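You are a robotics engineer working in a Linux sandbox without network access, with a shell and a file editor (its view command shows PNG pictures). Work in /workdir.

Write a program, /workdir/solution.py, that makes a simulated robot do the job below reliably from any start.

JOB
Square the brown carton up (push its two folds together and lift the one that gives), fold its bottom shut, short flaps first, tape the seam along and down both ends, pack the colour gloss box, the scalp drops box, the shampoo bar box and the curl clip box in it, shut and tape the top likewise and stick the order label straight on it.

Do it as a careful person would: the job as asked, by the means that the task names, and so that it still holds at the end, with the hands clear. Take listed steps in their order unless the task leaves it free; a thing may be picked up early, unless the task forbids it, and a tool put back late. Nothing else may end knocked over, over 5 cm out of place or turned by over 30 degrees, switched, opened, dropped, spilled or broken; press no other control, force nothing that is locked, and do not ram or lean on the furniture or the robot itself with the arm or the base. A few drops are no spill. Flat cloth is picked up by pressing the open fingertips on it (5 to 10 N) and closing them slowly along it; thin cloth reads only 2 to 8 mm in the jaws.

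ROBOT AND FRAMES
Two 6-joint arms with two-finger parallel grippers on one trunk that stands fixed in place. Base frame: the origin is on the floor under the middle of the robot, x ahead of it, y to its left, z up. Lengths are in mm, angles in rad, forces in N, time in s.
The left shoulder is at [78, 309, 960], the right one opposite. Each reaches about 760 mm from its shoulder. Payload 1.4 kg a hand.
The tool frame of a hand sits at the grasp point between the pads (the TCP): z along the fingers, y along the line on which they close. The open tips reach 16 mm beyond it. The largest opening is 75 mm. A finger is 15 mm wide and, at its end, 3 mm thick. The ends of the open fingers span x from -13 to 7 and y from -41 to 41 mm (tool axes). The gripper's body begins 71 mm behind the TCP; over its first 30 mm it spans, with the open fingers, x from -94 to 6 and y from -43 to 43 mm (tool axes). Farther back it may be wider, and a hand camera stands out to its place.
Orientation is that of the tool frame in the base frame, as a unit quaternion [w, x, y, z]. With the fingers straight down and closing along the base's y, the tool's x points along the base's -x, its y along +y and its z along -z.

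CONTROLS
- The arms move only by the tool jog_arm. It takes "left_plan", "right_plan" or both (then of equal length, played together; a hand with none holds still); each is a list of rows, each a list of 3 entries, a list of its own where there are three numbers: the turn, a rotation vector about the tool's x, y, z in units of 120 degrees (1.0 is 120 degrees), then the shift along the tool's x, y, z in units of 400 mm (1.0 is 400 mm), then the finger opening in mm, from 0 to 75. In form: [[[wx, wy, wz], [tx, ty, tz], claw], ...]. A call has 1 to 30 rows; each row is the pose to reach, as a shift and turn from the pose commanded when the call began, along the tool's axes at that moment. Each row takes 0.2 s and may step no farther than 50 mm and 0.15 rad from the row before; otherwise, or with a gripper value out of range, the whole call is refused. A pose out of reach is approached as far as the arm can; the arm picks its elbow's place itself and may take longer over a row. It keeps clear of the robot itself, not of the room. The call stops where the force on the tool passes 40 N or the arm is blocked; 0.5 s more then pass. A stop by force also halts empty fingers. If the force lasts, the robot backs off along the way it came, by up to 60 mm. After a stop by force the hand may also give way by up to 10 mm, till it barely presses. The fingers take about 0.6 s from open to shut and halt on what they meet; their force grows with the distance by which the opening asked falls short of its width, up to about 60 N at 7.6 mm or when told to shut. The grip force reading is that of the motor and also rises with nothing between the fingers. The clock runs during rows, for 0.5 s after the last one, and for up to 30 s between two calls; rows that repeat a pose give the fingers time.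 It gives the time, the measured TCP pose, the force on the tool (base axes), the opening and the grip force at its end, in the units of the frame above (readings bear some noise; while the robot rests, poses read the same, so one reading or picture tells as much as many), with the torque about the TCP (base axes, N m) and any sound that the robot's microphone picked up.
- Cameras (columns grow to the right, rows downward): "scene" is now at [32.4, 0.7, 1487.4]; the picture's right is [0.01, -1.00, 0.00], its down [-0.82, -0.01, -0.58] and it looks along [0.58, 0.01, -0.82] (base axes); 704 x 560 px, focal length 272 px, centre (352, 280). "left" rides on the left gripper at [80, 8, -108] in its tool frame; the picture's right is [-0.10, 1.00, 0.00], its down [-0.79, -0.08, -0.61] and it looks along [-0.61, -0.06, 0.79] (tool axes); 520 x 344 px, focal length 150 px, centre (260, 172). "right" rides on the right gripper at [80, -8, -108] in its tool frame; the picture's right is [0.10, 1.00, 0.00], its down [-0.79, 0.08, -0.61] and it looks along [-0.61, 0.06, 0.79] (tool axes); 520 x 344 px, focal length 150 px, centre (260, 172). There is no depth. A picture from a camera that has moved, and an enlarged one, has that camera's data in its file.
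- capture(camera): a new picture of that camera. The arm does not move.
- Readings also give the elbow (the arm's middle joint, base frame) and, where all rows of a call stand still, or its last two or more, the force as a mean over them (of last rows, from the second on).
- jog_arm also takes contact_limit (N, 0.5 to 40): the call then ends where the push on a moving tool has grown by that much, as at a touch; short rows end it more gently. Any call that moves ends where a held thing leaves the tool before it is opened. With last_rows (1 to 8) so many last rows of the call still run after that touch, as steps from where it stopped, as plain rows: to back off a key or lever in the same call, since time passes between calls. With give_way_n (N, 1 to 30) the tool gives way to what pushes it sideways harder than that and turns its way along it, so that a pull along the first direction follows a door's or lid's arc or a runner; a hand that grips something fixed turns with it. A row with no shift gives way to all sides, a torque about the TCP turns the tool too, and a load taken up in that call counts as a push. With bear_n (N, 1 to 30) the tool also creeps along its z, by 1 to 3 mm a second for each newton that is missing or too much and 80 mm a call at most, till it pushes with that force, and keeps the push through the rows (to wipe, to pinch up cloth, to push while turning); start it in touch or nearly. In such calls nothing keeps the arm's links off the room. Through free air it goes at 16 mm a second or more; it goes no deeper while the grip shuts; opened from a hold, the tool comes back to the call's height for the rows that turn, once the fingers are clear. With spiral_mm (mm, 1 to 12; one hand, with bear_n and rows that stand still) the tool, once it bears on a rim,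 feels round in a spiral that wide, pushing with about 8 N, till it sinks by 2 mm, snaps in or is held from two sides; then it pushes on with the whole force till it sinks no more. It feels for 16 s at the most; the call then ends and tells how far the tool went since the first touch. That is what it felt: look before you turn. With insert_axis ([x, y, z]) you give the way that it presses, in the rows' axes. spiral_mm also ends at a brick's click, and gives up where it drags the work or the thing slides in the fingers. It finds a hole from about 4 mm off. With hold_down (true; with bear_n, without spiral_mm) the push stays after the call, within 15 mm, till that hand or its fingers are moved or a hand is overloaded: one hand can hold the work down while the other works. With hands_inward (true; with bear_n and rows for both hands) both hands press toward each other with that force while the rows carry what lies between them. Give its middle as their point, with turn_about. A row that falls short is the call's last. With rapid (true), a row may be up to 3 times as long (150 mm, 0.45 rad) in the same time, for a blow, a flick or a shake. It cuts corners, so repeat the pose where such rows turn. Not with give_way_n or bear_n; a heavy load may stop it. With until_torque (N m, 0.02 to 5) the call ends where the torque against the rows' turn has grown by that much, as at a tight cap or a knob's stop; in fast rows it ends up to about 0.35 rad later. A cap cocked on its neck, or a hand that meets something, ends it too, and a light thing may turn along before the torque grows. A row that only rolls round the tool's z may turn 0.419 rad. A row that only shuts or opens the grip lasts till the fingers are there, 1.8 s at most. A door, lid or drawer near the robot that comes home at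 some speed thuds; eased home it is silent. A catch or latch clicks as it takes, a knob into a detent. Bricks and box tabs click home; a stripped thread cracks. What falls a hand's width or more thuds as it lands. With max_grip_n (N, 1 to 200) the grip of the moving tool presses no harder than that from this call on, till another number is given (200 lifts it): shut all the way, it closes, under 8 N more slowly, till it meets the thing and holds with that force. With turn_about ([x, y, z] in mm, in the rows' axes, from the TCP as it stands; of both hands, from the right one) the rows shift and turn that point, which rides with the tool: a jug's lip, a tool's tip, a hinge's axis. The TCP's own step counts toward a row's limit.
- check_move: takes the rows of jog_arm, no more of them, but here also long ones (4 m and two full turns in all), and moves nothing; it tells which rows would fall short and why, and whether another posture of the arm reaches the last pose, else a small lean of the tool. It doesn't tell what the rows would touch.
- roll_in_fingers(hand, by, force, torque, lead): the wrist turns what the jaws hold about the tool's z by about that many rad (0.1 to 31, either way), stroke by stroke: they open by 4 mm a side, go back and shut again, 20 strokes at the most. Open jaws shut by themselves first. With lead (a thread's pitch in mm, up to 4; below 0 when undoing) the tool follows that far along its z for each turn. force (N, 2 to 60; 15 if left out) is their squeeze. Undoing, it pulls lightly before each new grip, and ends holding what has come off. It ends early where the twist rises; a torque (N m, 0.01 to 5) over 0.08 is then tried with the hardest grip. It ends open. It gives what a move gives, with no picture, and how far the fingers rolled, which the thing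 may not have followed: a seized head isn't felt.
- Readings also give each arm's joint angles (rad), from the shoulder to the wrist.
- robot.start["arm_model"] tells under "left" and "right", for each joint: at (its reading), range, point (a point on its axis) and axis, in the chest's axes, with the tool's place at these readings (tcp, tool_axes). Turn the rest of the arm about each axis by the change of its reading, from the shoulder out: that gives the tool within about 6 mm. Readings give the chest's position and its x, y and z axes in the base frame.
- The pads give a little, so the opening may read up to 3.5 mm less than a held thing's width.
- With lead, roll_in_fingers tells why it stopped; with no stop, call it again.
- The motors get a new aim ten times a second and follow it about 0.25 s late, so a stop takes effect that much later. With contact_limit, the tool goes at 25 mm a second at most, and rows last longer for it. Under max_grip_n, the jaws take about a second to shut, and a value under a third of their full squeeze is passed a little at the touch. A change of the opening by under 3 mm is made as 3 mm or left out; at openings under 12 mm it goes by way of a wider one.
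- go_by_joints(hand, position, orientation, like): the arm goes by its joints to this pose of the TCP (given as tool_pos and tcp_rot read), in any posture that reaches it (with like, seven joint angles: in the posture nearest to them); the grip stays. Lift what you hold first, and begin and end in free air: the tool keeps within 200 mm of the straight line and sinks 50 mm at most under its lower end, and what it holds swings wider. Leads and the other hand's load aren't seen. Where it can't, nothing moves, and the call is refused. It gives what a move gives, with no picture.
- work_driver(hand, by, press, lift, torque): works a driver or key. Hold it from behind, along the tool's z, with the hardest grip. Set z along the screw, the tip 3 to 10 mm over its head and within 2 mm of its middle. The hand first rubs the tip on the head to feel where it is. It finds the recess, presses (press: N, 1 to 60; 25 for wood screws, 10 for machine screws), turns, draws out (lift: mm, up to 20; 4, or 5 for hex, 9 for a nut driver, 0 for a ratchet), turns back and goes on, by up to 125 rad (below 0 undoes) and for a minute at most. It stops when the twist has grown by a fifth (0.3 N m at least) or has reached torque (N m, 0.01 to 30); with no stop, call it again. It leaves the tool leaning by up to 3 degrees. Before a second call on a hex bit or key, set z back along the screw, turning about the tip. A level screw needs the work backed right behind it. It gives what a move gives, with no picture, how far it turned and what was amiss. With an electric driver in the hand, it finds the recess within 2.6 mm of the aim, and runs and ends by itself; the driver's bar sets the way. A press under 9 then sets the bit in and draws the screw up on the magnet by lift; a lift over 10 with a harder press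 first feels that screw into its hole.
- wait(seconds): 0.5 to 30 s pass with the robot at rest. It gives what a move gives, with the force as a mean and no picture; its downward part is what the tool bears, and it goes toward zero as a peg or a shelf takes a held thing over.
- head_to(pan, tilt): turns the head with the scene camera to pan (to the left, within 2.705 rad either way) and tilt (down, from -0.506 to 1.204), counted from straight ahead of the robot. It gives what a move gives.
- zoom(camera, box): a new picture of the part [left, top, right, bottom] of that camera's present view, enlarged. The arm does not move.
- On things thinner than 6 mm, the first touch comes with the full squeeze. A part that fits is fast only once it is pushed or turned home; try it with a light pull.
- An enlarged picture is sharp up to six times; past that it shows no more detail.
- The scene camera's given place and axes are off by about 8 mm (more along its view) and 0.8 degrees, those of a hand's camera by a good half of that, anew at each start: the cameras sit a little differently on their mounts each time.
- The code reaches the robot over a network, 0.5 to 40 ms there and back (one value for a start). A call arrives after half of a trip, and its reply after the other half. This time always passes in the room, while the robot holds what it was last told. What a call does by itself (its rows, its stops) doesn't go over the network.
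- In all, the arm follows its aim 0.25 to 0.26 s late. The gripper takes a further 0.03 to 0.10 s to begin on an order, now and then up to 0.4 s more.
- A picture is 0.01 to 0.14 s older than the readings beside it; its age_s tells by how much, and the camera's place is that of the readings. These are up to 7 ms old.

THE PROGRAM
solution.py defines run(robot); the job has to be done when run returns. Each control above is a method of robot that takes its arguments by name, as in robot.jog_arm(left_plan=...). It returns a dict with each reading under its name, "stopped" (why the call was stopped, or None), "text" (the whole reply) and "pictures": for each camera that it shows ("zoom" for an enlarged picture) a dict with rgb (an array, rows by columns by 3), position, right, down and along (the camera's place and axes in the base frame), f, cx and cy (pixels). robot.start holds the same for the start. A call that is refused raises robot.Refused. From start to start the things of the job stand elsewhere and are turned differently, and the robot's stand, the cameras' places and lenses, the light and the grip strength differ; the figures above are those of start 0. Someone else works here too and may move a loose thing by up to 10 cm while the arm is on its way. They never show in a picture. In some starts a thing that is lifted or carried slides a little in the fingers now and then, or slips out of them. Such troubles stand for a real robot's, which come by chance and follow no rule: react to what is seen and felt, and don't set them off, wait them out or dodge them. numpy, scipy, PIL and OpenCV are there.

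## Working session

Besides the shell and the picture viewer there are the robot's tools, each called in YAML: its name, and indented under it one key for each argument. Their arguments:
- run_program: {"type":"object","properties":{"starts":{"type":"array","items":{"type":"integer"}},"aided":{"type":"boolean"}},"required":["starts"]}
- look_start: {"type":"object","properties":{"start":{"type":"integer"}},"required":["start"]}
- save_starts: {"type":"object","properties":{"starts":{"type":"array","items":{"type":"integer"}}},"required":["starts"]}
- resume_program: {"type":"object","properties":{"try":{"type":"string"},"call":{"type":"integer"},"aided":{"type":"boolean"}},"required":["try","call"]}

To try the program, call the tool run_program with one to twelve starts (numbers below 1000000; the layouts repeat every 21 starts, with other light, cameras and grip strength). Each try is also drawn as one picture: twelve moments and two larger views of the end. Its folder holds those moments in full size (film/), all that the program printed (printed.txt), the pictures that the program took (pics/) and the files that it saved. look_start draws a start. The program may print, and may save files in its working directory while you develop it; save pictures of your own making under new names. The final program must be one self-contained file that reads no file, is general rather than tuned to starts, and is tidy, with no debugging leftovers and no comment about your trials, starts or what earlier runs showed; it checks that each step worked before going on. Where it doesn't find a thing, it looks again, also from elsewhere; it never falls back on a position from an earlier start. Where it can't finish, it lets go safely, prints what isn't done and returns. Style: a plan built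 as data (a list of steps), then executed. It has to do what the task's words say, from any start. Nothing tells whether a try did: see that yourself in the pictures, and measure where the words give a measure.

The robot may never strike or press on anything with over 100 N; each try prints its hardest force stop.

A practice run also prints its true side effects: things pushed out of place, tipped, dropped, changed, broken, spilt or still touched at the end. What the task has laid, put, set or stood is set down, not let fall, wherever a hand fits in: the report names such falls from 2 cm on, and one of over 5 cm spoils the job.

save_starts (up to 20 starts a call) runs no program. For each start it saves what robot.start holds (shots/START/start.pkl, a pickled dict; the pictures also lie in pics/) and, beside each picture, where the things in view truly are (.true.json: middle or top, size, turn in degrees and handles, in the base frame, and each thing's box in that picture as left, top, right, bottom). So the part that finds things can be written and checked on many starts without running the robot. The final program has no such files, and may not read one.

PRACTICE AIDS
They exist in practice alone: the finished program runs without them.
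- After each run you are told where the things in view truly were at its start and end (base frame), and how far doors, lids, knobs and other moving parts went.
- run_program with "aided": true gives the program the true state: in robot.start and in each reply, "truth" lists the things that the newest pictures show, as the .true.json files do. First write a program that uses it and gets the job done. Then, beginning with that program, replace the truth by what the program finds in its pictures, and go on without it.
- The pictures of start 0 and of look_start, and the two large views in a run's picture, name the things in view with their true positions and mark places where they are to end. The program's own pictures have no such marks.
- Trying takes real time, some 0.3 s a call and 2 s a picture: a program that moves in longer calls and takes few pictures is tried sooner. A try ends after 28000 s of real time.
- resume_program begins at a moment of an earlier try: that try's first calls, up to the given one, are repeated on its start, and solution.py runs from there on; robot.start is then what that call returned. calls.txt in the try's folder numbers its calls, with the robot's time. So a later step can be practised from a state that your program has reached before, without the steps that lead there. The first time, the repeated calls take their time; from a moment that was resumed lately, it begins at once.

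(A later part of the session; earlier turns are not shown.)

```bash
cd /workdir && cat src/30_things.py src/60_job.py src/62_survey.py
```

```text
# ---------------------------------------------------------------- the things of the job

TABLE = 740.0
LENGTH, WIDTH, HEIGHT, BOARD, FLAP = 220.0, 150.0, 96.0, 3.5, 76.0
WALLS = ("front", "right", "back", "left")
LONG, SHORT = WALLS[::2], WALLS[1::2]
BOTTOM, TOP = -1, 1
BOXES = {"colour gloss box": (36, 125, 36), "scalp drops box": (36, 100, 36), "shampoo bar box": (50, 70, 30), "curl clip box": (45, 65, 25)}
LABEL = "order label"
TRUNK = [standing(0, 0, 0, 0, (100, 100, 1550)), standing(10, 0, 832, 0, (304, 864, 29))]


@dataclass
class Carton:
    """Its axes run along the front wall from right to left, from front to back, and from bottom to top.

    The angle between its walls is 2 when it is flat; a flap's angle is 0 in line with its wall and 90 when shut.
    """
    centre: np.ndarray
    axes: np.ndarray
    angle: float = 90.0
    flaps: dict = field(default_factory=lambda: dict.fromkeys(product(WALLS, (BOTTOM, TOP)), 0.0))
    goods: dict = field(default_factory=dict)

    @property
    def shell(self):
        return Solid(self.centre, self.axes, vec(LENGTH, WIDTH, HEIGHT))

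    @property
    def along(self):
        return self.axes[:, 0]

    @property
    def yaw(self):
        return azimuth(self.along)

    def creases(self):
        """The middles of the four creases between the walls, from the front wall's left end round."""
        long, short = LENGTH * self.along, WIDTH * (sin(self.angle) * self.axes[:, 1] - cos(self.angle) * self.along)
        return [self.centre + (i * long + j * short) / 2 for i, j in ((1, -1), (-1, -1), (-1, 1), (1, 1))]

    def wall(self, name):
        """A wall, with its x along it, its y inward and its z toward the top."""
        k = WALLS.index(name)
        a, b = (self.creases() * 2)[k:k + 2]
        axes = frame(self.axes[:, 2], x=a - b)
        return Solid((a + b) / 2 - axes[:, 1] * BOARD / 2, axes, vec(norm(a - b), BOARD, HEIGHT - (0, 8)[k % 2]))

    def hinge(self, name, end):
        """The middle of a flap's crease, the way its wall runs on from there, and the way inward."""
        wall = self.wall(name)
        return wall.at(0, 0, end * wall.size[2] / 2), end * wall.axes[:, 2], wall.axes[:, 1]

    def on_flap(self, name, end, angle, radius, off=0.0):
        """A point so far from a flap's crease and so far off its outer face, with the flap at this angle."""
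        point, on, inward = self.hinge(name, end)
        return point + radius * (cos(angle) * on + sin(angle) * inward) + (BOARD / 2 + off) * (sin(angle) * on - cos(angle) * inward)

    def flap(self, name, end):
        wall, point = self.wall(name), self.hinge(name, end)[0]
        middle = self.on_flap(name, end, self.flaps[name, end], FLAP / 2, -BOARD / 2)
        return Solid(middle, frame(middle - point, x=wall.axes[:, 0]), vec(wall.size[0] - 4, BOARD, FLAP))

    def solids(self):
        return [self.wall(name) for name in WALLS] + [self.flap(*key) for key in self.flaps]

    def holds(self, thing):
        return self.axes[2, 2] > 0.9 and bool((np.abs(self.shell.local(thing).centre[:2]) < self.shell.size[:2] / 2).all())

    def floor(self):
        return min(solid.corners()[:, 2].min() for solid in self.solids())

    def put(self, xy, axes=None, **changes):
        """The same carton at rest on the table somewhere else."""
        there = replace(self, centre=vec(xy[0], xy[1], 0), axes=self.axes if axes is None else axes, **changes)
        return replace(there, centre=there.centre + (TABLE - there.floor()) * EZ)

    def placed(self, x, y, yaw, **changes):
        return self.put((x, y), rot(EZ, yaw - self.yaw) @ self.axes, **changes)

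    def folded(self, names, end, angle):
        return replace(self, flaps={**self.flaps, **{(name, end): angle for name in names}})

    def sheared(self, angle):
        """At another angle, with the front wall where it is."""
        there = replace(self, angle=angle)
        return replace(there, centre=self.centre + self.creases()[0] - there.creases()[0])


# The tape gun, in its own axes: from the handle to the roller, toward the blade's side, and up as it lies.
GUN, GUN_WEIGHT, GUN_MASS_CENTRE = "tape gun", 4.5, vec(18, -2, -2)
HANDLE, ROLL, ROLLER = vec(-50, -17.5, -4), vec(36, 10, -2), vec(141.5, -49.5, -2)
GUN_SPHERES = np.array([(u, -17.5, -2, 18) for u in range(-140, -30, 22)] + [(*(ROLL + 30 * heading(a)), 33) for a in range(0, 360, 60)]
                       + [(141.5, -49.5, n, 13) for n in (-16, 0, 16)] + [(100, -30, -18, 18), (122, -35, -14, 17), (122, -32, 12, 15)])
# ---------------------------------------------------------------- the job

PARKED = {hand: Way(vec(170, 560 * side, 1000), rot(EZ, 60 * side) @ DOWN) for hand, side in SIDE.items()}
ABOVE_THE_TABLE = standing(620, -100, TABLE, 0, (700, 760, HEIGHT + 2 * FLAP))


@dataclass
class Held:
    """A thing in a hand: how and from where it was taken, and how it sits in the tool's axes."""
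    name: str
    hand: str
    hold: "Hold"
    origin: Solid
    seat: Solid

    def at(self, thing, force=ZERO):
        """The waypoint that brings it to this place."""
        R = thing.axes @ self.seat.axes.T
        return Way(thing.centre - R @ self.seat.centre, R, 0.0, force, ZERO)


class Job:
    """What is known of the table, and the means to look and to move."""

    def __init__(self, robot):
        self.body = Body(robot)
        self.eyes = Eyes(self.body)
        self.things = {}
        self.carton = FLAT
        self.held = self.work_spot = self.packing_spot = self.lane = self.gun_home = self.stroked = None
        self.taped = set()

    def solids(self, *without):
        solids = TRUNK + [thing.bears(part) for name, thing in self.things.items() if name not in without for part in kind_for(name, thing).bulk]
        return solids + ([] if "carton" in without else self.carton.solids())

    def screens(self, name):
        """What may stand between a camera and this thing."""
        goods = [self.carton.shell.bears(box) for box in self.carton.goods.values()]
        return self.solids(name, "table", *((GUN, "label feeder") if name == LABEL else ()))[len(TRUNK):] + goods

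    def top(self, margin=0):
        """The table's top: from where to where it reaches in x and in y."""
        corners = self.things["table"].corners()[:, :2]
        return np.column_stack([np.sort(corners, 0)[3] + margin, np.sort(corners, 0)[4] - margin])

    def on_table(self, solids):
        """How far within the table's rim these solids lie."""
        points, (low, high) = np.vstack([solid.corners()[:, :2] for solid in solids]), self.top().T
        return min((points - low).min(), (high - points).min())

    def slipped(self):
        return self.held is not None and self.body.arms[self.held.hand].width < min(self.held.hold.width - 1, 3)

    def idle(self, hand):
        return not self.body.arms[hand].goal.force.any() and not (self.held and self.held.hand == hand)

    def travel(self, exact=0, shun=(), **goals):
        """Through free air; a hand that has nothing to do gets out of the way."""
        away = {h: PARKED[h] for h, arm in self.body.arms.items() if self.idle(h) and norm(arm.goal.p - PARKED[h].p) > 1}
        self.body.travel([*self.solids(), *shun], exact, **{**away, **goals})

    def park(self, *hands):
        self.body.travel(self.solids(), **{hand: PARKED[hand] for hand in hands or SIDE})

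    def aim(self, stations, options):
        """For each hand, those of its optional tool axes with which it takes its stations most easily, apart from the other hand; and the ease.

        stations(hand, axes) gives the waypoints, each among its solids.
        """
        ranked = {}
        for hand, choices in options.items():
            eases = [(least(self.body.eases(hand, stations(hand, R))), R) for R in choices]
            ranked[hand] = [(ease, R, [self.body.arms[hand].spheres_at(way)[6:] for way, _ in stations(hand, R)])
                            for ease, R in sorted(eases, key=lambda pair: pair[1][2, 2] / 20 - pair[0])[:60]]

        def checks(choice):
            yield from (ease for ease, _, _ in choice)
            for one, other in combinations(choice, 2):
                yield from (np.interp(apart(a, b), (-25, 12, 50), (-1, 0.5, 1)) for a, b in zip(one[2], other[2]))

        choice, ease = best_of([(sum(1 + R[2, 2] for _, R, _ in choice) / 40, choice) for choice in product(*ranked.values())], checks)
        log("aim", round(ease, 2), [(h[0], round(e, 2), R[:, 2].round(2).tolist(), R[:, 0].round(2).tolist()) for h, (e, R, _) in zip(ranked, choice or ())])
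        return {hand: R for hand, (_, R, _) in zip(ranked, choice or ())}, ease


def least(eases):
    """The least of some eases, 1 at most; one under 0 is bad enough."""
    low = 1.0
    for ease in eases:
        low = min(low, ease)
        if low < 0:
            break
    return low


def feasible(found, what):
    """What a search found, if it can be done at all."""
    option, ease = found
    if ease < 0.05:
        raise Failed(f"no way to {what}")
    return option


@lru_cache(maxsize=None)
def downward(most):
    """Tool axes that lean by up to so much from straight down, to all sides and at every roll."""
    leans = [(0, 0)] + [(lean, side) for lean in range(12, most + 1, 12) for side in np.linspace(0, 360, 6 + lean // 4, endpoint=False)]
    return [rot(heading(side + 90), -lean) @ rot(EZ, roll) @ DOWN for lean, side in leans for roll in range(0, 360, 30)]


def astride(across, leans=range(-60, 61, 5)):
    """Tool axes that close along this level line, at any lean."""
    return [frame(rot(across, lean) @ -EZ, y=side * across) for lean in leans for side in (1, -1)]


def view(job, hand, target, toward, distance, span, shun=()):
    """A picture of the target from a hand's camera, looking past its fingers and what they hold in about this direction."""
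    arm, other, solids = job.body.arms[hand], job.body.arms[OTHER[hand]], [*job.solids(), *shun]
    (eye, axes), other = job.eyes.mounts[hand], other.spheres_at(other.goal)
    own = np.vstack([hand_spheres(hand, round(arm.goal.grip))[:-3], arm.load.spheres])
    ranges = np.linalg.norm(own[:, :3] - eye, axis=1)
    rays = [rot(EY, up) @ rot(axes[:, 1], aside) @ axes[:, 2] for up, aside in product((0, 15, 30), (-45, -30, 0, 30, 45))]
    rays = [ray for ray in rays if (np.arccos((own[:, :3] - eye) @ ray / ranges) - np.arcsin(np.minimum(own[:, 3] / ranges, 1))).min() > 0.12]
    straight = frame(toward, x=vec(0.3, 0.2, 0.9))
    options = []
    for lean, ray, roll in product((0, 20, 40), rays, range(0, 360, 30)):
        for side in range(0, 360, 45 if lean else 360):
            R = straight @ rot(heading(side), lean) @ rot(EZ, roll) @ frame(ray, y=EY).T
            way = Way(target - R @ (eye + distance * ray), R, arm.goal.grip)
            options.append((lean / 100 + norm(arm.solve(way) - arm.q) / 8, way))

    def checks(way):
        yield from job.body.eases(hand, [(way, solids)])
        yield min(gaps(arm.spheres_at(way), solids).min() / 25, apart(arm.spheres_at(way), other) / 60)

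    job.travel(shun=shun, **{hand: feasible(best_of(options, checks), "get a good view")})
    return job.eyes.look(hand, target, span)


def clear_picture(job, solids, span, movable=tuple(SIDE)):
    """A picture of these solids from the head, with an arm parked first if it hides much of them and is free to go."""
    points = np.vstack([solid.outline()[:, :3] for solid in solids])
    whole, arms = job.eyes.placed(job.eyes.whole["scene"]), job.body.arms
    column, row = np.clip(whole.pixels(points), 0, whole.size - 1).astype(int).T
    hiding = [hand for hand in movable if whole.covered(arms[hand].spheres(arms[hand].q, arms[hand].width))[row, column].mean() > 0.12]
    if hiding:
        job.park(*hiding)
    return job.eyes.look("scene", points.mean(0), span)


def glances(job, solids, span, movable=tuple(SIDE)):
    """Pictures in which a thing should show, each with how far from its last place to seek it there:
    one close up from the head, and if the arms are free a wide one and one from each hand, high over all that may stand on the table."""
    yield clear_picture(job, solids, span, movable), 120
    if len(movable) == 2:
        middle = np.mean([solid.centre for solid in solids], 0)
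        job.park()
        yield job.eyes.look("scene", middle, span + 500), 330
        for hand in SIDE:
            with suppress(Failed):
                yield view(job, hand, middle, unit(level(middle - shoulder_of(hand))) - 1.2 * EZ, 450, 1000, [ABOVE_THE_TABLE]), 330


def find(job, name):
    thing = job.things[name]
    kind, place, others = kind_for(name, thing), place_of(thing), job.screens(name)
    for picture, reach in glances(job, kind.parts(place), 320 + max(kind.size)):
        found = kind.confirm(place, [picture], others)
        if found is None:
            found = kind.seek(round_about(place, reach), [picture], others)
        if found is not None:
            job.things[name] = kind.at(*found)
            return job.things[name]
    raise Failed(f"the {name} is not to be seen")


def seen_from(job, hand, name, thing):
    """The exact place of a thing that should lie here, as the hand over it sees it; None if it is not there."""
    kind = replace(kind_for(name, thing), foot=thing.centre[2] - thing.size[2] / 2)
    found = kind.confirm(np.r_[place_of(thing), 0], [job.eyes.look(hand, thing.centre, 2.2 * max(thing.size))], job.screens(name))
    return None if found is None else kind.at(*found)


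def scan_flap(job, carton, picture, key):
    """The carton with this flap at the angle at which its free edges lie best on the picture's; those that show on its crease tell nothing."""
    others = [solid for solid in carton.solids() if norm(solid.centre - carton.flap(*key).centre) > 1] + job.screens("carton")
    across = unit(np.cross(carton.wall(key[0]).axes[:, 0], carton.hinge(*key)[0] - picture.p))

    def support(angle):
        flaps = [carton.folded(key[:1], key[1], angle).flap(*key)]
        tracing = Tracing(picture, flaps, others, None, 12)
        free = ramp(np.abs((tracing.points(flaps) - picture.p) @ across), 5, 10)
        return free @ (tracing.scores(np.zeros(len(free))) - 0.4) - abs(angle - carton.flaps[key]) / 12

    return carton.folded(key[:1], key[1], max(range(-20, 93, 2), key=support))


def fit_carton(job, known, picture, flaps, shear):
    """The carton as the picture shows it near this guess, and how well it fits."""
    def fitted(guess, doubt):
        def carton(v):
            return guess.placed(*v[:3], angle=v[3], flaps={**guess.flaps, **dict(zip(flaps, v[4:]))})

        values = np.r_[place_of(guess), guess.angle, [guess.flaps[key] for key in flaps]]
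        found, score = fit(lambda v: carton(v).solids(), values, (5, 5, 3, shear, *[doubt] * len(flaps)), [picture], job.screens("carton"), reaches=(14, 6, 3))
        return carton(found), score

    carton, score = fitted(known, 0)
    for key in 2 * list(flaps):
        carton = scan_flap(job, carton, picture, key)
    return fitted(carton, 3) if flaps else (carton, score)


def measure(job, *guesses, flaps=(), shear=0.0, movable=tuple(SIDE)):
    """Look at the carton and note how it stands: as known, or as one of these guesses. These flaps may have moved, and its squareness by about shear."""
    for picture, reach in glances(job, job.carton.solids(), 600, movable):
        maps, twists = edge_maps(picture), range(-reach // 4, reach // 4 + 1, 4)
        moved = [guess.placed(*place_of(guess) + sweep(picture, maps, guess.solids(), job.screens("carton"), guess.centre, reach, twists))
                 for guess in (job.carton, *guesses)]
        carton, score = max((fit_carton(job, guess, picture, flaps, shear) for guess in (job.carton, *moved)), key=lambda pair: pair[1])
        if score > 0.39:
            job.carton = carton
            return carton
    raise Failed("the carton is not as it should be")


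def glimpse(job, *guesses, shear):
    """Measure the carton if enough of it shows between the hands at work."""
    with suppress(Failed):
        measure(job, *guesses, shear=shear, movable=())
    return job.carton


# ---------------------------------------------------------------- the first look round

# Joint angles that show the table from many sides and tell each joint's error from the others', well above what lies there.
POSTURES = {
    "left": [(-0.17, 1.2, 0.63, 1.24, 0.41, 0.94), (0.65, 0.6, 0.86, 1.3, 1.88, 1.24), (1.05, 0.82, 0.94, 1.23, 2.56, 1.65),
             (0.08, 0.31, 2.66, -1.27, 0.78, 1.67), (0.52, -0.03, 2.76, -1.2, 1.46, 1.48), (-0.1, 0.48, 2.34, -1.15, 0.32, -1.11),
             (0.19, 0.12, 2.8, -1.2, 0.72, -1.73), (1.13, 0.95, 1.13, 1.23, 2.78, -0.91), (1.05, 0.77, 1.2, 1.23, 2.18, -0.58),
             (0.29, 0.54, 1.44, 1.2, 1.06, -1.67)],
    "right": [(-0.62, 0.75, 1.43, 1.29, 0.66, 0.88), (-0.55, 0.41, 2.07, 1.02, 0.35, 1.37), (0.73, 0.9, 0.85, 1.14, 2.18, 0.29),
              (0.76, 0.84, 0.61, 0.91, 2.85, 1.85), (-0.04, 0.09, 2.51, -1.25, 0.61, 1.37), (0.81, -0.22, 2.81, -1.15, 2.08, 0.88),
              (0.24, -0.02, 2.81, -1.29, 2.4, -0.73), (1.11, 0.28, 2.61, -0.99, 2.8, -1.69), (0.72, 0.55, 1.76, 1.19, 2.91, -1.71),
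              (0.11, 0.36, 1.23, 1.32, 1.51, -1.21)]}
IN_FRONT = ((250, 850), (-500, 450))
UNSEEN = TRUNK + [standing(800, 0, 0, 0, (1150, 2000, 835)), standing(800, -250, 0, 0, (440, 700, 1030))]


def look_round(job):
    """Take pictures from the head and from both hands, and learn the robot's own errors from them."""
    body, eyes = job.body, job.eyes

    def shot(picture):
        arm = body.arms.get(picture.camera)
        return picture, arm and arm.reading, landmarks(picture)

    body.travel(UNSEEN, **PARKED)
    eyes.turn_head(-0.15, 0.95)
    shots = [shot(eyes.look("scene", vec(*spot), 620)) for spot in ((720, -230, 860), (560, 100, 770), (500, -420, 760))]
    for hand, postures in POSTURES.items():
        for q in postures:
            body.travel(UNSEEN, **{hand: Way(*body.arms[hand].pose(q))})
            shots.append(shot(eyes.look(hand)))
        body.travel(UNSEEN, **{hand: PARKED[hand]})
    return calibrate(eyes, shots)


def set_level(job, pictures):
    """The pictures do not tell how high the robot stands, but the height at which the things on the table then show does."""
    rises = []
    for kind in (FLAT_KIND, *(KINDS[name] for name in BOXES)):
        for place in kind.guesses(IN_FRONT, pictures[0])[:1]:
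            place, score = fit(kind.parts, np.r_[place, 0], (8, 8, 5, 8), pictures, [], kind.tint, (30, 10, 4))
            rises += [place[3]] * (score > kind.sure)
    if len(rises) < 2:
        raise Failed("the things of the job are not to be seen")
    log('rises', np.array(rises))
    drop = np.median(rises) * EZ
    job.eyes.correct({**job.eyes.mounts, "scene": (job.eyes.mounts["scene"][0] - drop @ job.eyes.whole["scene"].R, job.eyes.mounts["scene"][1])},
                     {hand: (arm.zero, arm.shift - drop) for hand, arm in job.body.arms.items()})
    return [replace(picture, p=picture.p - drop) for picture in pictures]


def survey(job):
    pictures = look_round(job)
    pictures = set_level(job, [job.eyes.look("scene")] + pictures)

    def seek(name, kind, area):
        place = kind.seek(area, pictures, [])
        if place is None:
            raise Failed(f"the {name} is not to be seen")
        return place

    def note(name, area):
        job.things[name] = KINDS[name].at(*seek(name, KINDS[name], area))

    note("table", ((500, 850), (-420, 50)))
    (near, far), (right, left) = job.top()
    note("leaflet", ((near + 300, far - 70), (right + 200, left - 200)))
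    for name in (LABEL, GUN, *BOXES):
        note(name, job.top())
    job.carton = job.carton.placed(*seek("carton", FLAT_KIND, job.top(40)))
    job.things["label feeder"] = KINDS["label feeder"].at(*job.things[LABEL].at(26, 0, 0)[:2], job.things[LABEL].yaw)
```

```bash
cd /workdir && cat src/70_carton.py src/72_flaps.py
```

```text
# ---------------------------------------------------------------- squaring and turning the carton

WORK_YAW = 105.0


class Squaring:
    """The hands' places for squaring a flat carton: the left one pins the ledge by which the lower layer's flap
    stands out, and so holds the left fold, while the right one pushes the right fold toward it and lifts it."""

    def __init__(self, flat):
        self.along = along = unit(level(flat.along))
        self.away = away = np.cross(along, EZ)
        left_fold, self.hinge = (level(crease) + TABLE * EZ for crease in flat.creases()[:2])
        self.ledge = left_fold - 115 * along - (HEIGHT / 2 + FLAP) * away
        self.pin = frame(0.75 * away - 0.4 * along - EZ, y=away)
        self.slant = frame(0.3 * away + 0.7 * along - 0.7 * EZ, x=-away)

    def pinning(self, depth, height, force=ZERO):
        return tip_at(self.ledge + depth * self.away + height * EZ, self.pin, force=force)

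    def pushing(self, angle, radius, tilt=None, push=0.0, height=0.0):
        R = self.slant if tilt is None else frame(sin(tilt) * self.along - cos(tilt) * EZ, x=-self.away)
        point = self.hinge + radius * (sin(angle) * EZ - cos(angle) * self.along) + height * EZ
        return tip_at(point, R, force=push * (self.along + EZ / 3))


def squaring_eases(job, flat):
    plan, around, loose = Squaring(flat), job.solids("carton"), job.solids("carton", "table")
    yield (plan.ledge[0] - job.top()[0, 0]) / 20
    yield from job.body.eases("right", [(way, around) for way in (plan.pushing(0, 166, 25), plan.pushing(21, 141, 45), plan.pushing(137, 110))])
    yield from job.body.eases("left", [(plan.pinning(-8, 4), around)])
    yield from (clearance(flat.sheared(angle).solids(), loose) / 10 for angle in (2, 135))


def lay_ready(job):
    """Slide the flat carton to where it can be squared and bent past square without touching anything."""
    for _ in range(4):
        start = measure(job)
        if least(squaring_eases(job, start)) > 0.55:
            return
        options = [(norm(shift[:2]) / 400 + abs(yaw - start.yaw) / 200, start.placed(*start.centre[:2] + shift, yaw))
                   for shift in grid((-60, 121, 10), (-90, 121, 10)) for yaw in range(75, 111, 5)]
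        goal, ease = best_of(options, lambda flat: squaring_eases(job, flat))
        log('lay', place_of(start), '->', place_of(goal), round(ease, 2))
        if ease < least(squaring_eases(job, start)) + 0.15:
            break
        course = [start.placed(*place_of(start) + f * (place_of(goal) - place_of(start))) for f in np.linspace(0, 1, 5)]
        drag(job, "carton", {hand: [there.shell.at(115 * side, 3, 0) for there in course] for hand, side in SIDE.items()}, 6)
        job.carton = goal
    feasible((None, least(squaring_eases(job, measure(job)))), "square the carton")


def pin_ledge(job, plan):
    body = job.body
    body.move(plan.pinning(-8, 10), exact=1)
    body.move(plan.pinning(-8, 0, -2 * EZ), hold=2, tag='table')
    table = body.left.tip[2] - TABLE
    for depth in (-8, 1, 5, 8):
        body.move(plan.pinning(depth, table + 6), exact=3)
    body.move(plan.pinning(8, table + 3, 2 * plan.away - 12 * EZ), hold=2, tag='press')


def lying_guesses(carton):
    return [carton.sheared(angle) for angle in (2, 20, 40, 60, 80, 95)]


def square_up(job):
    """Open the carton and bend it past square, so that its creases spring back to square."""
    body = job.body
    if measure(job, *lying_guesses(job.carton), shear=8).angle < 12:
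        lay_ready(job)
    start = job.carton
    if start.angle > 80:
        return
    plan = Squaring(start)
    arc = [(0, 142, 25, 2, -6), (6, 141, 25, 3), (13, 141, 32, 3), (21, 141, 45, 3),
           (30, 135, None, 3), (42, 125, None, 3), (60, 120, None, 1), (80, 120, None, 1), (100, 120, None, 1)]
    first = max((k for k, point in enumerate(arc) if point[0] < start.angle - 12), default=0)
    angle, _, tilt = arc[first][:3]
    job.travel(left=plan.pinning(-12, 35), right=plan.pushing(angle, 166 + 14 * (first > 0), tilt, height=35 * (first < 2)))
    pin_ledge(job, plan)
    if first == 0:
        body.move(right=plan.pushing(0, 166, 25, height=10), exact=1)
        body.move(right=plan.pushing(0, 166, 25, height=-6), hold=2)
    body.move(right=plan.pushing(*arc[first]), step=4, hold=2, tag='touch')
    if first < 3:
        body.move(right=[plan.pushing(*point) for point in arc[first + 1:4]], step=3, turn=2, hold=1, tag='lift')
        job.carton = start.sheared(22)
        if glimpse(job, start, shear=6).angle < 10:
            raise Failed("the fold does not lift")
    body.move(right=[plan.pushing(*point) for point in arc[max(first, 4):]], step=8, turn=3)
    body.move(right=[plan.pushing(120, 112), plan.pushing(137, 110)], step=8, hold=2, tag='over')
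    job.carton = start.sheared(88)
    body.wait(7)
    body.move(right=[plan.pushing(angle, 110) for angle in (120, 100, 80, 60)], step=12)
    body.move([plan.pinning(8, 15), plan.pinning(-35, 30)], plan.pushing(60, 150), step=15)
    if measure(job, *lying_guesses(job.carton), shear=8).angle < 80:
        raise Failed("the carton does not stay square")


def on_flap(flap, hold, grip, off=0):
    """The jaws on a flap, or drawn so far off it: so far along it, slanted so much in its plane, and with the camera to this side."""
    shift, slant, side = hold
    along, normal, out = flap.axes.T
    return Way(flap.at(shift, 0, 10 + off), frame(sin(slant) * along - cos(slant) * out, y=side * normal), grip, ZERO, ZERO)


def raising(start, x, y, yaw):
    """The poses through which the lying carton turns up over its far edge, or the standing one slides, to stand at this place."""
    axis, twist, lying, course = unit(level(start.along)), wrap(yaw - start.yaw, 180), start.axes[2, 2] > -0.9, []
    for angle, share, lift in ((0, 0, 0), (15, 0.1, 14), (30, 0.4, 24), (55, 0.8, 30), (78, 1, 26), (90, 1, 16), (90, 1, -3)):
        there = start.put(start.centre[:2] + share * (vec(x, y) - start.centre[:2]), rot(EZ, share * twist) @ rot(axis, lying * angle) @ start.axes)
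        course.append(replace(there, centre=there.centre + lift * EZ))
    return [start.folded(["back"], BOTTOM, -15) if lying else start] + course[1:]


def stand_up(job):
    """Take the carton by a flap, which leaves it square, and stand it on the flaps of its top at the work spot."""
    body, start, key = job.body, measure(job, shear=3), ("back", BOTTOM)
    if start.axes[2, 2] < -0.9 and norm(start.centre[:2] - job.work_spot) < 65 and abs(wrap(start.yaw - WORK_YAW, 180)) < 20:
        return
    around, loose = job.solids("carton"), job.solids("carton", "table")
    options = []
    for dx, dy, yaw in product((0, 20, 40), (0, -20, 20, -40, 40), (WORK_YAW, 95)):
        course = raising(start, *job.work_spot + (dx, dy), yaw)
        room = min(clearance(there.solids(), loose) for there in course[2:]) / 12
        among = [(there.flap(*key), around + [s for s in there.solids() if norm(s.centre - there.flap(*key).centre) > 1]) for there in course]
        options += [((dx + abs(dy)) / 200 + (WORK_YAW - yaw) / 100 + (abs(shift) + abs(slant)) / 500, (hand, (shift, slant, side), course, room, among))
                    for hand, shift, slant, side in product(SIDE, (0, -25, 25, -50, 50), range(-60, 61, 10), (1, -1))]

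    def checks(option):
        hand, hold, _, room, among = option
        yield room
        yield from body.eases(hand, [(on_flap(flap, hold, 4), solids) for flap, solids in among[1:-1]])
        yield from body.eases(hand, [(on_flap(flap, hold, 50, back), solids) for flap, solids in (among[0], among[-1]) for back in (0, 52)])

    found = best_of(options, checks)
    hand, hold, course, _, _ = feasible(found, "stand the carton up")
    log('hold', hand, hold, place_of(course[-1]), round(found[1], 2))
    arm, grasp = body.arms[hand], on_flap(course[0].flap(*key), hold, 0.0)
    round_it = replace(on_flap(start.flap(*key), hold, 50), R=grasp.R)
    job.travel(exact=1, **{hand: round_it.moved(58 * start.flap(*key).axes[:, 2])})
    body.move(**{hand: round_it}, step=15, exact=1)
    body.move(**{hand: grasp}, hold=9, max_grip_n=25, tag='clamped')
    if not 1 < arm.width < 8:
        raise Failed("the flap is not in the fingers")
    body.move(**{hand: [on_flap(there.flap(*key), hold, 0.0) for there in course[1:-1]]}, step=14, turn=5, tag='led')
    body.move(**{hand: on_flap(course[-1].flap(*key), hold, 0.0)}, step=8, turn=4, exact=1, tag='set')
    body.move(**{hand: Way(grip=50.0)}, hold=2, max_grip_n=200)
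    body.move(**{hand: arm.goal.moved(55 * EZ)}, step=15)
    job.carton = course[-1].put(course[-1].centre)
    if measure(job, start, shear=3).axes[2, 2] > -0.9:
        raise Failed("the carton has fallen back")


def pinch_spots(carton, axis, point):
    """Spots on the two walls across this axis of the carton, in line with this point, for the hand on either side:
    each one's place and the way into its wall, in the carton's axes."""
    side, spots = np.sign(carton.axes[1, axis]), {}
    for hand in SIDE:
        wall = max(map(carton.wall, WALLS), key=lambda wall: -side * SIDE[hand] * wall.axes[:, 1] @ carton.axes[:, axis])
        inward = wall.axes[:, 1]
        spots[hand] = (point - ((point - wall.centre) @ inward + BOARD / 2) * inward - carton.centre) @ carton.axes, inward @ carton.axes
    return spots


@dataclass
class Lead:
    """The carton's way through some poses, led by a fingertip on each of two spots that push so hard and weigh on it so much."""
    course: list
    spots: dict
    force: float
    weighs: tuple = (0.0,)

    def touch(self, hand, R, k, push):
        there, (place, way) = self.course[k], self.spots[hand]
        tip = touching(there.shell.at(*place), there.axes @ way, R, push)
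        return replace(tip, force=tip.force - self.weighs[min(k, len(self.weighs) - 1)] * EZ) if push > 0 else tip

    def plan(self, job):
        """The tool axes for each hand, and the ease."""
        last, around = len(self.course) - 1, job.solids("carton")
        room = min(clearance(there.solids(), job.solids("carton", "table")) for there in self.course[last // 2:]) / 10
        if room < 0:
            return None, room
        marks = [(0, -25), (last, -25)] + [(k, 0) for k in {0, last // 3, 2 * last // 3, last}]
        among = [around + self.course[k].solids() for k, _ in marks]
        options = {h: [R for R in downward(72) if min(R[:, 2] @ there.axes @ way for there in self.course) > 0.25] for h, (_, way) in self.spots.items()}
        R, ease = job.aim(lambda h, axes: [(self.touch(h, axes, *mark), solids) for mark, solids in zip(marks, among)], options)
        return R, min(ease, room)

    def run(self, job):
        body, last, R = job.body, len(self.course) - 1, feasible(self.plan(job), "lead the carton")

        def both(stations, push):
            return {h: [self.touch(h, R[h], k, push) for k in stations] for h in SIDE}

        job.travel(**{h: self.touch(h, R[h], 0, -25) for h in SIDE})
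        body.move(**both([0], -7), exact=2, tag='near')
        body.move(**both([0], self.force), step=4, hold=1)
        for k in range(1, last + 1, 3):
            body.move(**both(range(k, min(k + 3, last + 1)), self.force), step=10, hold=1)
        body.move(**both([last], 0), step=4)
        body.move(**both([last], -25), step=8)
        job.carton = self.course[-1]


def shoving(start, xy, twist, axis):
    course = [start.placed(*start.centre[:2] + f * (xy - start.centre[:2]), start.yaw + f * twist)
              for f in np.linspace(0, 1, 4 + int(abs(twist) / 12))]
    return Lead(course, pinch_spots(start, axis, start.centre + 22 * EZ), 4 + len(start.goods) / 4)


def bring(job, xy, yaw, slack=20):
    """Slide and turn the carton to this place, a stroke at a time, each by a pair of walls that face the hands."""
    for _ in range(8):
        start = job.carton
        turn = (yaw - start.yaw + 100) % 360 - 100
        if abs(turn) < slack / 3 and norm(xy - start.centre[:2]) < slack:
            return
        options = []
        for axis in (0, 1):
            line = azimuth(start.axes[:, axis]) % 180
            if abs(start.axes[2, axis]) < 0.1 and 25 < line < 155:
                twists = {float(np.clip(turn, min(limit - line, 0), max(180 - limit - line, 0))) for limit in (32, 42, 52, 62)}
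                options += [(abs(turn - twist) / 100 + abs(line + twist / 2 - 90) / 1000, shoving(start, xy, twist, axis)) for twist in twists
                            if abs(twist) > 10 or twist == turn]
        feasible(best_of(options, lambda lead: [lead.plan(job)[1]], 0.6), "turn the carton").run(job)
        measure(job, shear=1)
    raise Failed("the carton does not get to its place")


def seam_way(carton):
    """Along the carton, toward the robot's left."""
    return unit(level(carton.along)) * np.sign(carton.along[1])


def nearest_yaw(carton, yaw):
    return carton.yaw + wrap(yaw - carton.yaw, 180)


def tipping(start):
    """The carton tips away from the robot onto its next face, held by its end walls near their upper far corner."""
    axis = seam_way(start)
    away = np.cross(axis, EZ)

    def extent(carton):
        spread = np.vstack([solid.corners() for solid in carton.solids()])
        return (spread @ away).max(), spread[spread[:, 2] < TABLE + 1.5] @ away

    far, course = extent(start)[0], []
    for angle in (0, 6, 14, 24, 34, 45, 57, 70, 82, 90):
        there = start.put(start.centre[:2], rot(axis, angle) @ start.axes)
        out, feet = extent(there)
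        shift = min(far - (feet.max() if angle < 90 else feet.min()), far + 100 - out)
        course.append(replace(there, centre=there.centre + shift * away))
    corner = max(start.wall("left").corners(), key=lambda point: point @ (away + EZ))
    return Lead(course, pinch_spots(start, 0, corner - 16 * (away + EZ)), 5, (0, 1.5, 1.5, 1.5, 1, 0.5))


def turn_upright(job):
    """Tip the carton over twice, each time from a place with room behind it."""
    for _ in range(4):
        start = measure(job)
        if start.axes[2, 2] > 0.9:
            return
        near = job.top()[0, 0] + 62
        places = [start.placed(x, job.work_spot[1] + dy, nearest_yaw(start, yaw)) for x, dy, yaw in product((max(near, 370), near), (0, -40, 40, -80), (90, 100))]
        options = [(0.1 + 0.01 * k, there) for k, there in enumerate(places)] + [(0, start)]
        there = feasible(best_of(options, lambda there: [tipping(there).plan(job)[1]], 0.6), "tip the carton over")
        bring(job, there.centre[:2], there.yaw, 15)
        before = job.carton
        tipping(before).run(job)
        measure(job, before)
    raise Failed("the carton does not tip over")


# ---------------------------------------------------------------- folding flaps

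FACING = dict(zip(WALLS, WALLS[2:] + WALLS[:2]))
SPRINGS_BACK_TO = 0.6


@dataclass
class Touch:
    """Fingertips on the outer face of a flap at some angle, so far from its crease and from its middle; a radius under 0 is on the wall.

    They push so hard; a push under 0 is a gap of so many mm. A firm touch presses the flap on the goods and is not to move it.
    """
    key: tuple
    angle: float
    push: float
    radius: float
    aside: float = 0.0
    firm: bool = False

    def on(self, carton, R, **changes):
        touch = replace(self, **changes)
        face, off = (carton.on_flap(*self.key, touch.angle, self.radius, gap) for gap in (0, 1))
        return touching(face + self.aside * carton.wall(self.key[0]).axes[:, 0], face - off, R, touch.push)


def bending(carton, key, angles, aside=0.0):
    """The touches that bend a flap on from where it rests through these angles, or till it lies on the goods."""
    rest, limit = carton.flaps[key], free_swing(carton, key)
    return [Touch(key, max(angle, rest), 4 * np.clip((angle - rest) / 14, 0, 1), 52, aside) if angle <= limit else Touch(key, limit, 10, 52, firm=True)
            for angle in angles]


def propping(touches):
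    """The touches on the facing wall that take up the level push of these."""
    return [Touch((FACING[touch.key[0]], touch.key[1]), 0, max(touch.push * cos(touch.angle), 0.5), -14) for touch in touches]


def holding(carton, short, long, angles, nearer, force):
    """Both hands' touches where one first presses a short flap down on the goods, out of the way of the long flap that the other then bends.

    That one pushes so much nearer to it than the middle, or the carton would turn about the pressing finger.
    """
    pressed, turned_down = carton.wall(short[0]).axes, carton.wall(long[0]).axes
    touches = bending(carton, long, angles, -nearer * np.sign(pressed[:, 1] @ turned_down[:, 0]))
    swing, aside = free_swing(carton, short), 30 * np.sign(turned_down[:, 1] @ pressed[:, 0])
    presses = [Touch(short, angle, push, 45, aside, True)
               for angle, push in zip(np.linspace(SPRINGS_BACK_TO * swing - 6, swing + 6, 6), (0, 1, 3, 4, 8, force))]
    return [replace(touches[0], push=-7)] * len(presses) + touches, presses + presses[-1:] * len(touches)


def stages(first, last):
    return [*np.arange(first, last, 9), last, last]


def free_swing(carton, key):
    """How far a flap can be bent before it meets the goods, up to as far as it needs."""
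    goods = [carton.shell.bears(box) for box in carton.goods.values()]
    return next((angle - 2 for angle in range(92, 149, 2) if goods and clearance([carton.folded(key[:1], key[1], angle).flap(*key)], goods) < 0), 148)


def bent(carton, touches, k, share=1.0):
    """The carton with the flaps as both hands' touches have them at this stage."""
    angles = {course[k].key: course[k].angle for course in touches.values() if course[k].radius > 0}
    return replace(carton, flaps={**carton.flaps, **{key: max(share * angle, carton.flaps[key]) for key, angle in angles.items()}})


def plan_folding(job, touches):
    """The tool axes with which the hands go through these touches; and the ease."""
    carton, last = job.carton, len(touches["left"]) - 1
    marks = [(0, -22)] + [(k, 0) for k in (last // 3, 2 * last // 3, last - 2)]
    among = [job.solids("carton") + bent(carton, touches, k).solids() for k, _ in marks]
    return job.aim(lambda h, axes: [(touches[h][k].on(carton, axes, push=push), solids) for (k, push), solids in zip(marks, among)],
                   dict.fromkeys(SIDE, downward(60)))


def work_through(job, touches, R):
    """Lead the hands from stage to stage, and give the last one reached.

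    What a crease takes is not known, and a finger that went on without its flap would slide down it: so at each stage they push harder till it follows.
    """
    body, effort = job.body, 1.0
    for k in range(1, len(touches["left"])):
        stage = {h: course[k] for h, course in touches.items()}
        working = [h for h, touch in stage.items() if touch.push > 0 and not touch.firm]
        for _ in range(10):
            ways = {h: touch.on(job.carton, R[h], push=touch.push * (effort if h in working else 1)) for h, touch in stage.items()}
            try:
                body.move(**ways, step=5, hold=1)
            except Crowded:
                effort *= 0.8
                break
            lag = sum((ways[h].p - body.arms[h].p) @ ways[h].force for h in working) / max([norm(ways[h].force) for h in working], default=1)
            log(f'  trace {k} f={effort:.1f} lag={lag:.0f}', *[f"{h[0]} a={stage[h].angle:.0f} e={(body.arms[h].p - ways[h].p).round()}" for h in SIDE])
            effort = float(np.clip(effort + lag / 25, 0.5, 3.5))
            if lag < 6:
                break
        else:
            break
    return k


def fold(job, pairs):
    """Go through the easiest of these pairs of touches, each with its cost, whose pushes balance; and hold on till the creases have set."""
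    body = job.body
    choices = [(cost, dict(zip(SIDE, order))) for cost, pair in pairs for order in (pair, pair[::-1])]
    choices = [(cost, touches) for cost, touches in choices if np.subtract(*(touches[h][0].on(job.carton, DOWN).p[1] for h in SIDE)) > -90]
    touches = feasible(best_of(choices, lambda touches: [plan_folding(job, touches)[1]]), "fold the flaps")
    R = plan_folding(job, touches)[0]
    log('fold', {h: (course[-1].key, course[-1].aside) for h, course in touches.items()})

    def at(k, push, share=1.0):
        return {h: course[k].on(job.carton, R[h], angle=share * course[k].angle, push=push) for h, course in touches.items()}

    job.travel(exact=1, **at(0, -22))
    planned = job.carton
    if norm(glimpse(job, shear=1).centre - planned.centre) > 15 or abs(wrap(job.carton.yaw - planned.yaw)) > 6:
        raise Failed("the carton has moved")
    body.move(**at(0, -7), exact=2, tag='near')
    last = work_through(job, touches, R)
    body.wait(5)
    job.carton = bent(job.carton, touches, last, SPRINGS_BACK_TO)
    for push, share in ((0, 0.83), (0, 0.66), (0, 0.5), (-16, 0.45)):
        body.move(**at(last, push, share), step=10)


def flap_angles(job, names, end, *guesses):
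    """Measure these flaps, which may also stand at any of these angles; the head cannot tell a short flap's angle finely."""
    job.park()
    carton = job.carton
    shapes = [replace(carton, flaps={**carton.flaps, **{(name, end): angle for name, angle in zip(names, angles) if angle is not None}})
              for angles in product((None, *guesses), repeat=len(names))]
    carton = measure(job, *shapes[1:], flaps=[(name, end) for name in LONG], shear=2)
    return [carton.flaps[name, end] for name in names]


def fold_short(job, end):
    """A flap springs back by two fifths, so the short ones are bent well past shut: else the long ones would catch on their corners."""
    if end == BOTTOM:
        stand_up(job)
    else:
        bring(job, job.work_spot, nearest_yaw(measure(job), WORK_YAW), 30)
    fold(job, [(0, [bending(job.carton, (name, end), stages(0, 148)) for name in SHORT])])
    if min(flap_angles(job, SHORT, end, 0)) < 45:
        raise Failed("the short flaps do not stay down")


def fold_long(job, end):
    """One after the other, while the other hand props the facing wall, or holds down a short flap till a long one keeps it down."""
    risen = [name for name in SHORT if free_swing(job.carton, (name, end)) < 135]
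    for force in (15, 20, 25, 25, 25):
        courses = {(name, end): stages(angle, 90) for name, angle in zip(LONG, flap_angles(job, LONG, end, 10)) if angle < 42}
        if not courses:
            return
        if end == TOP:
            bring(job, job.work_spot, nearest_yaw(job.carton, WORK_YAW), 36)
        if risen and len(courses) == 2:
            fold(job, [((50 - nearer) / 80, holding(job.carton, (risen[0], end), *course, nearer, force)) for course in courses.items() for nearer in (50, 35, 20)])
        else:
            fold(job, [(0, (touches, propping(touches))) for touches in (bending(job.carton, *course) for course in courses.items())])
        job.carton = job.carton.folded(risen, end, 86)
    raise Failed("the long flaps do not fold")


def on_seam(carton, along, above=0.0, aside=0.0):
    """A point on the upper end of the standing carton, so far from its middle toward the robot's left and away from it."""
    d = seam_way(carton)
    return carton.centre + along * d + aside * np.cross(d, EZ) + ((HEIGHT + BOARD) / 2 + above) * EZ


def hold_shut(job, end, beside, force=14):
    """Press the long flaps down with the left hand's fingers astride the seam, and keep them so, clear of the right hand at this waypoint."""
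    body, carton = job.body, job.carton
    shut = carton.folded(WALLS, end, 90)
    among = job.solids("carton") + shut.solids()

    def at(R, above, grip, share=0.0):
        return tip_at(on_seam(carton, 76, above), R, grip, -share * force * EZ)

    R = feasible(job.aim(lambda h, axes: [(at(axes, above, 44), among) if h == "left" else (beside, TRUNK) for above in (0, 30, 60)],
                         {"left": astride(np.cross(seam_way(carton), EZ)), "right": [beside.R]}), "hold the flaps")["left"]
    job.travel(exact=1, left=at(R, 64, 70))
    body.move(left=[at(R, 36, 70), at(R, 22, 58, 0.5), at(R, 10, 46, 0.8), at(R, 1, 40, 1)], step=6, hold=2, tag='shut')
    job.carton = shut
    flaps = glimpse(job, *(shut.folded([name], end, 50) for name in LONG), shear=1).flaps
    if body.left.tip[2] - on_seam(carton, 76)[2] > 12 or min(flaps[name, end] for name in LONG) < 90:
        raise Failed("the long flaps do not shut")
```

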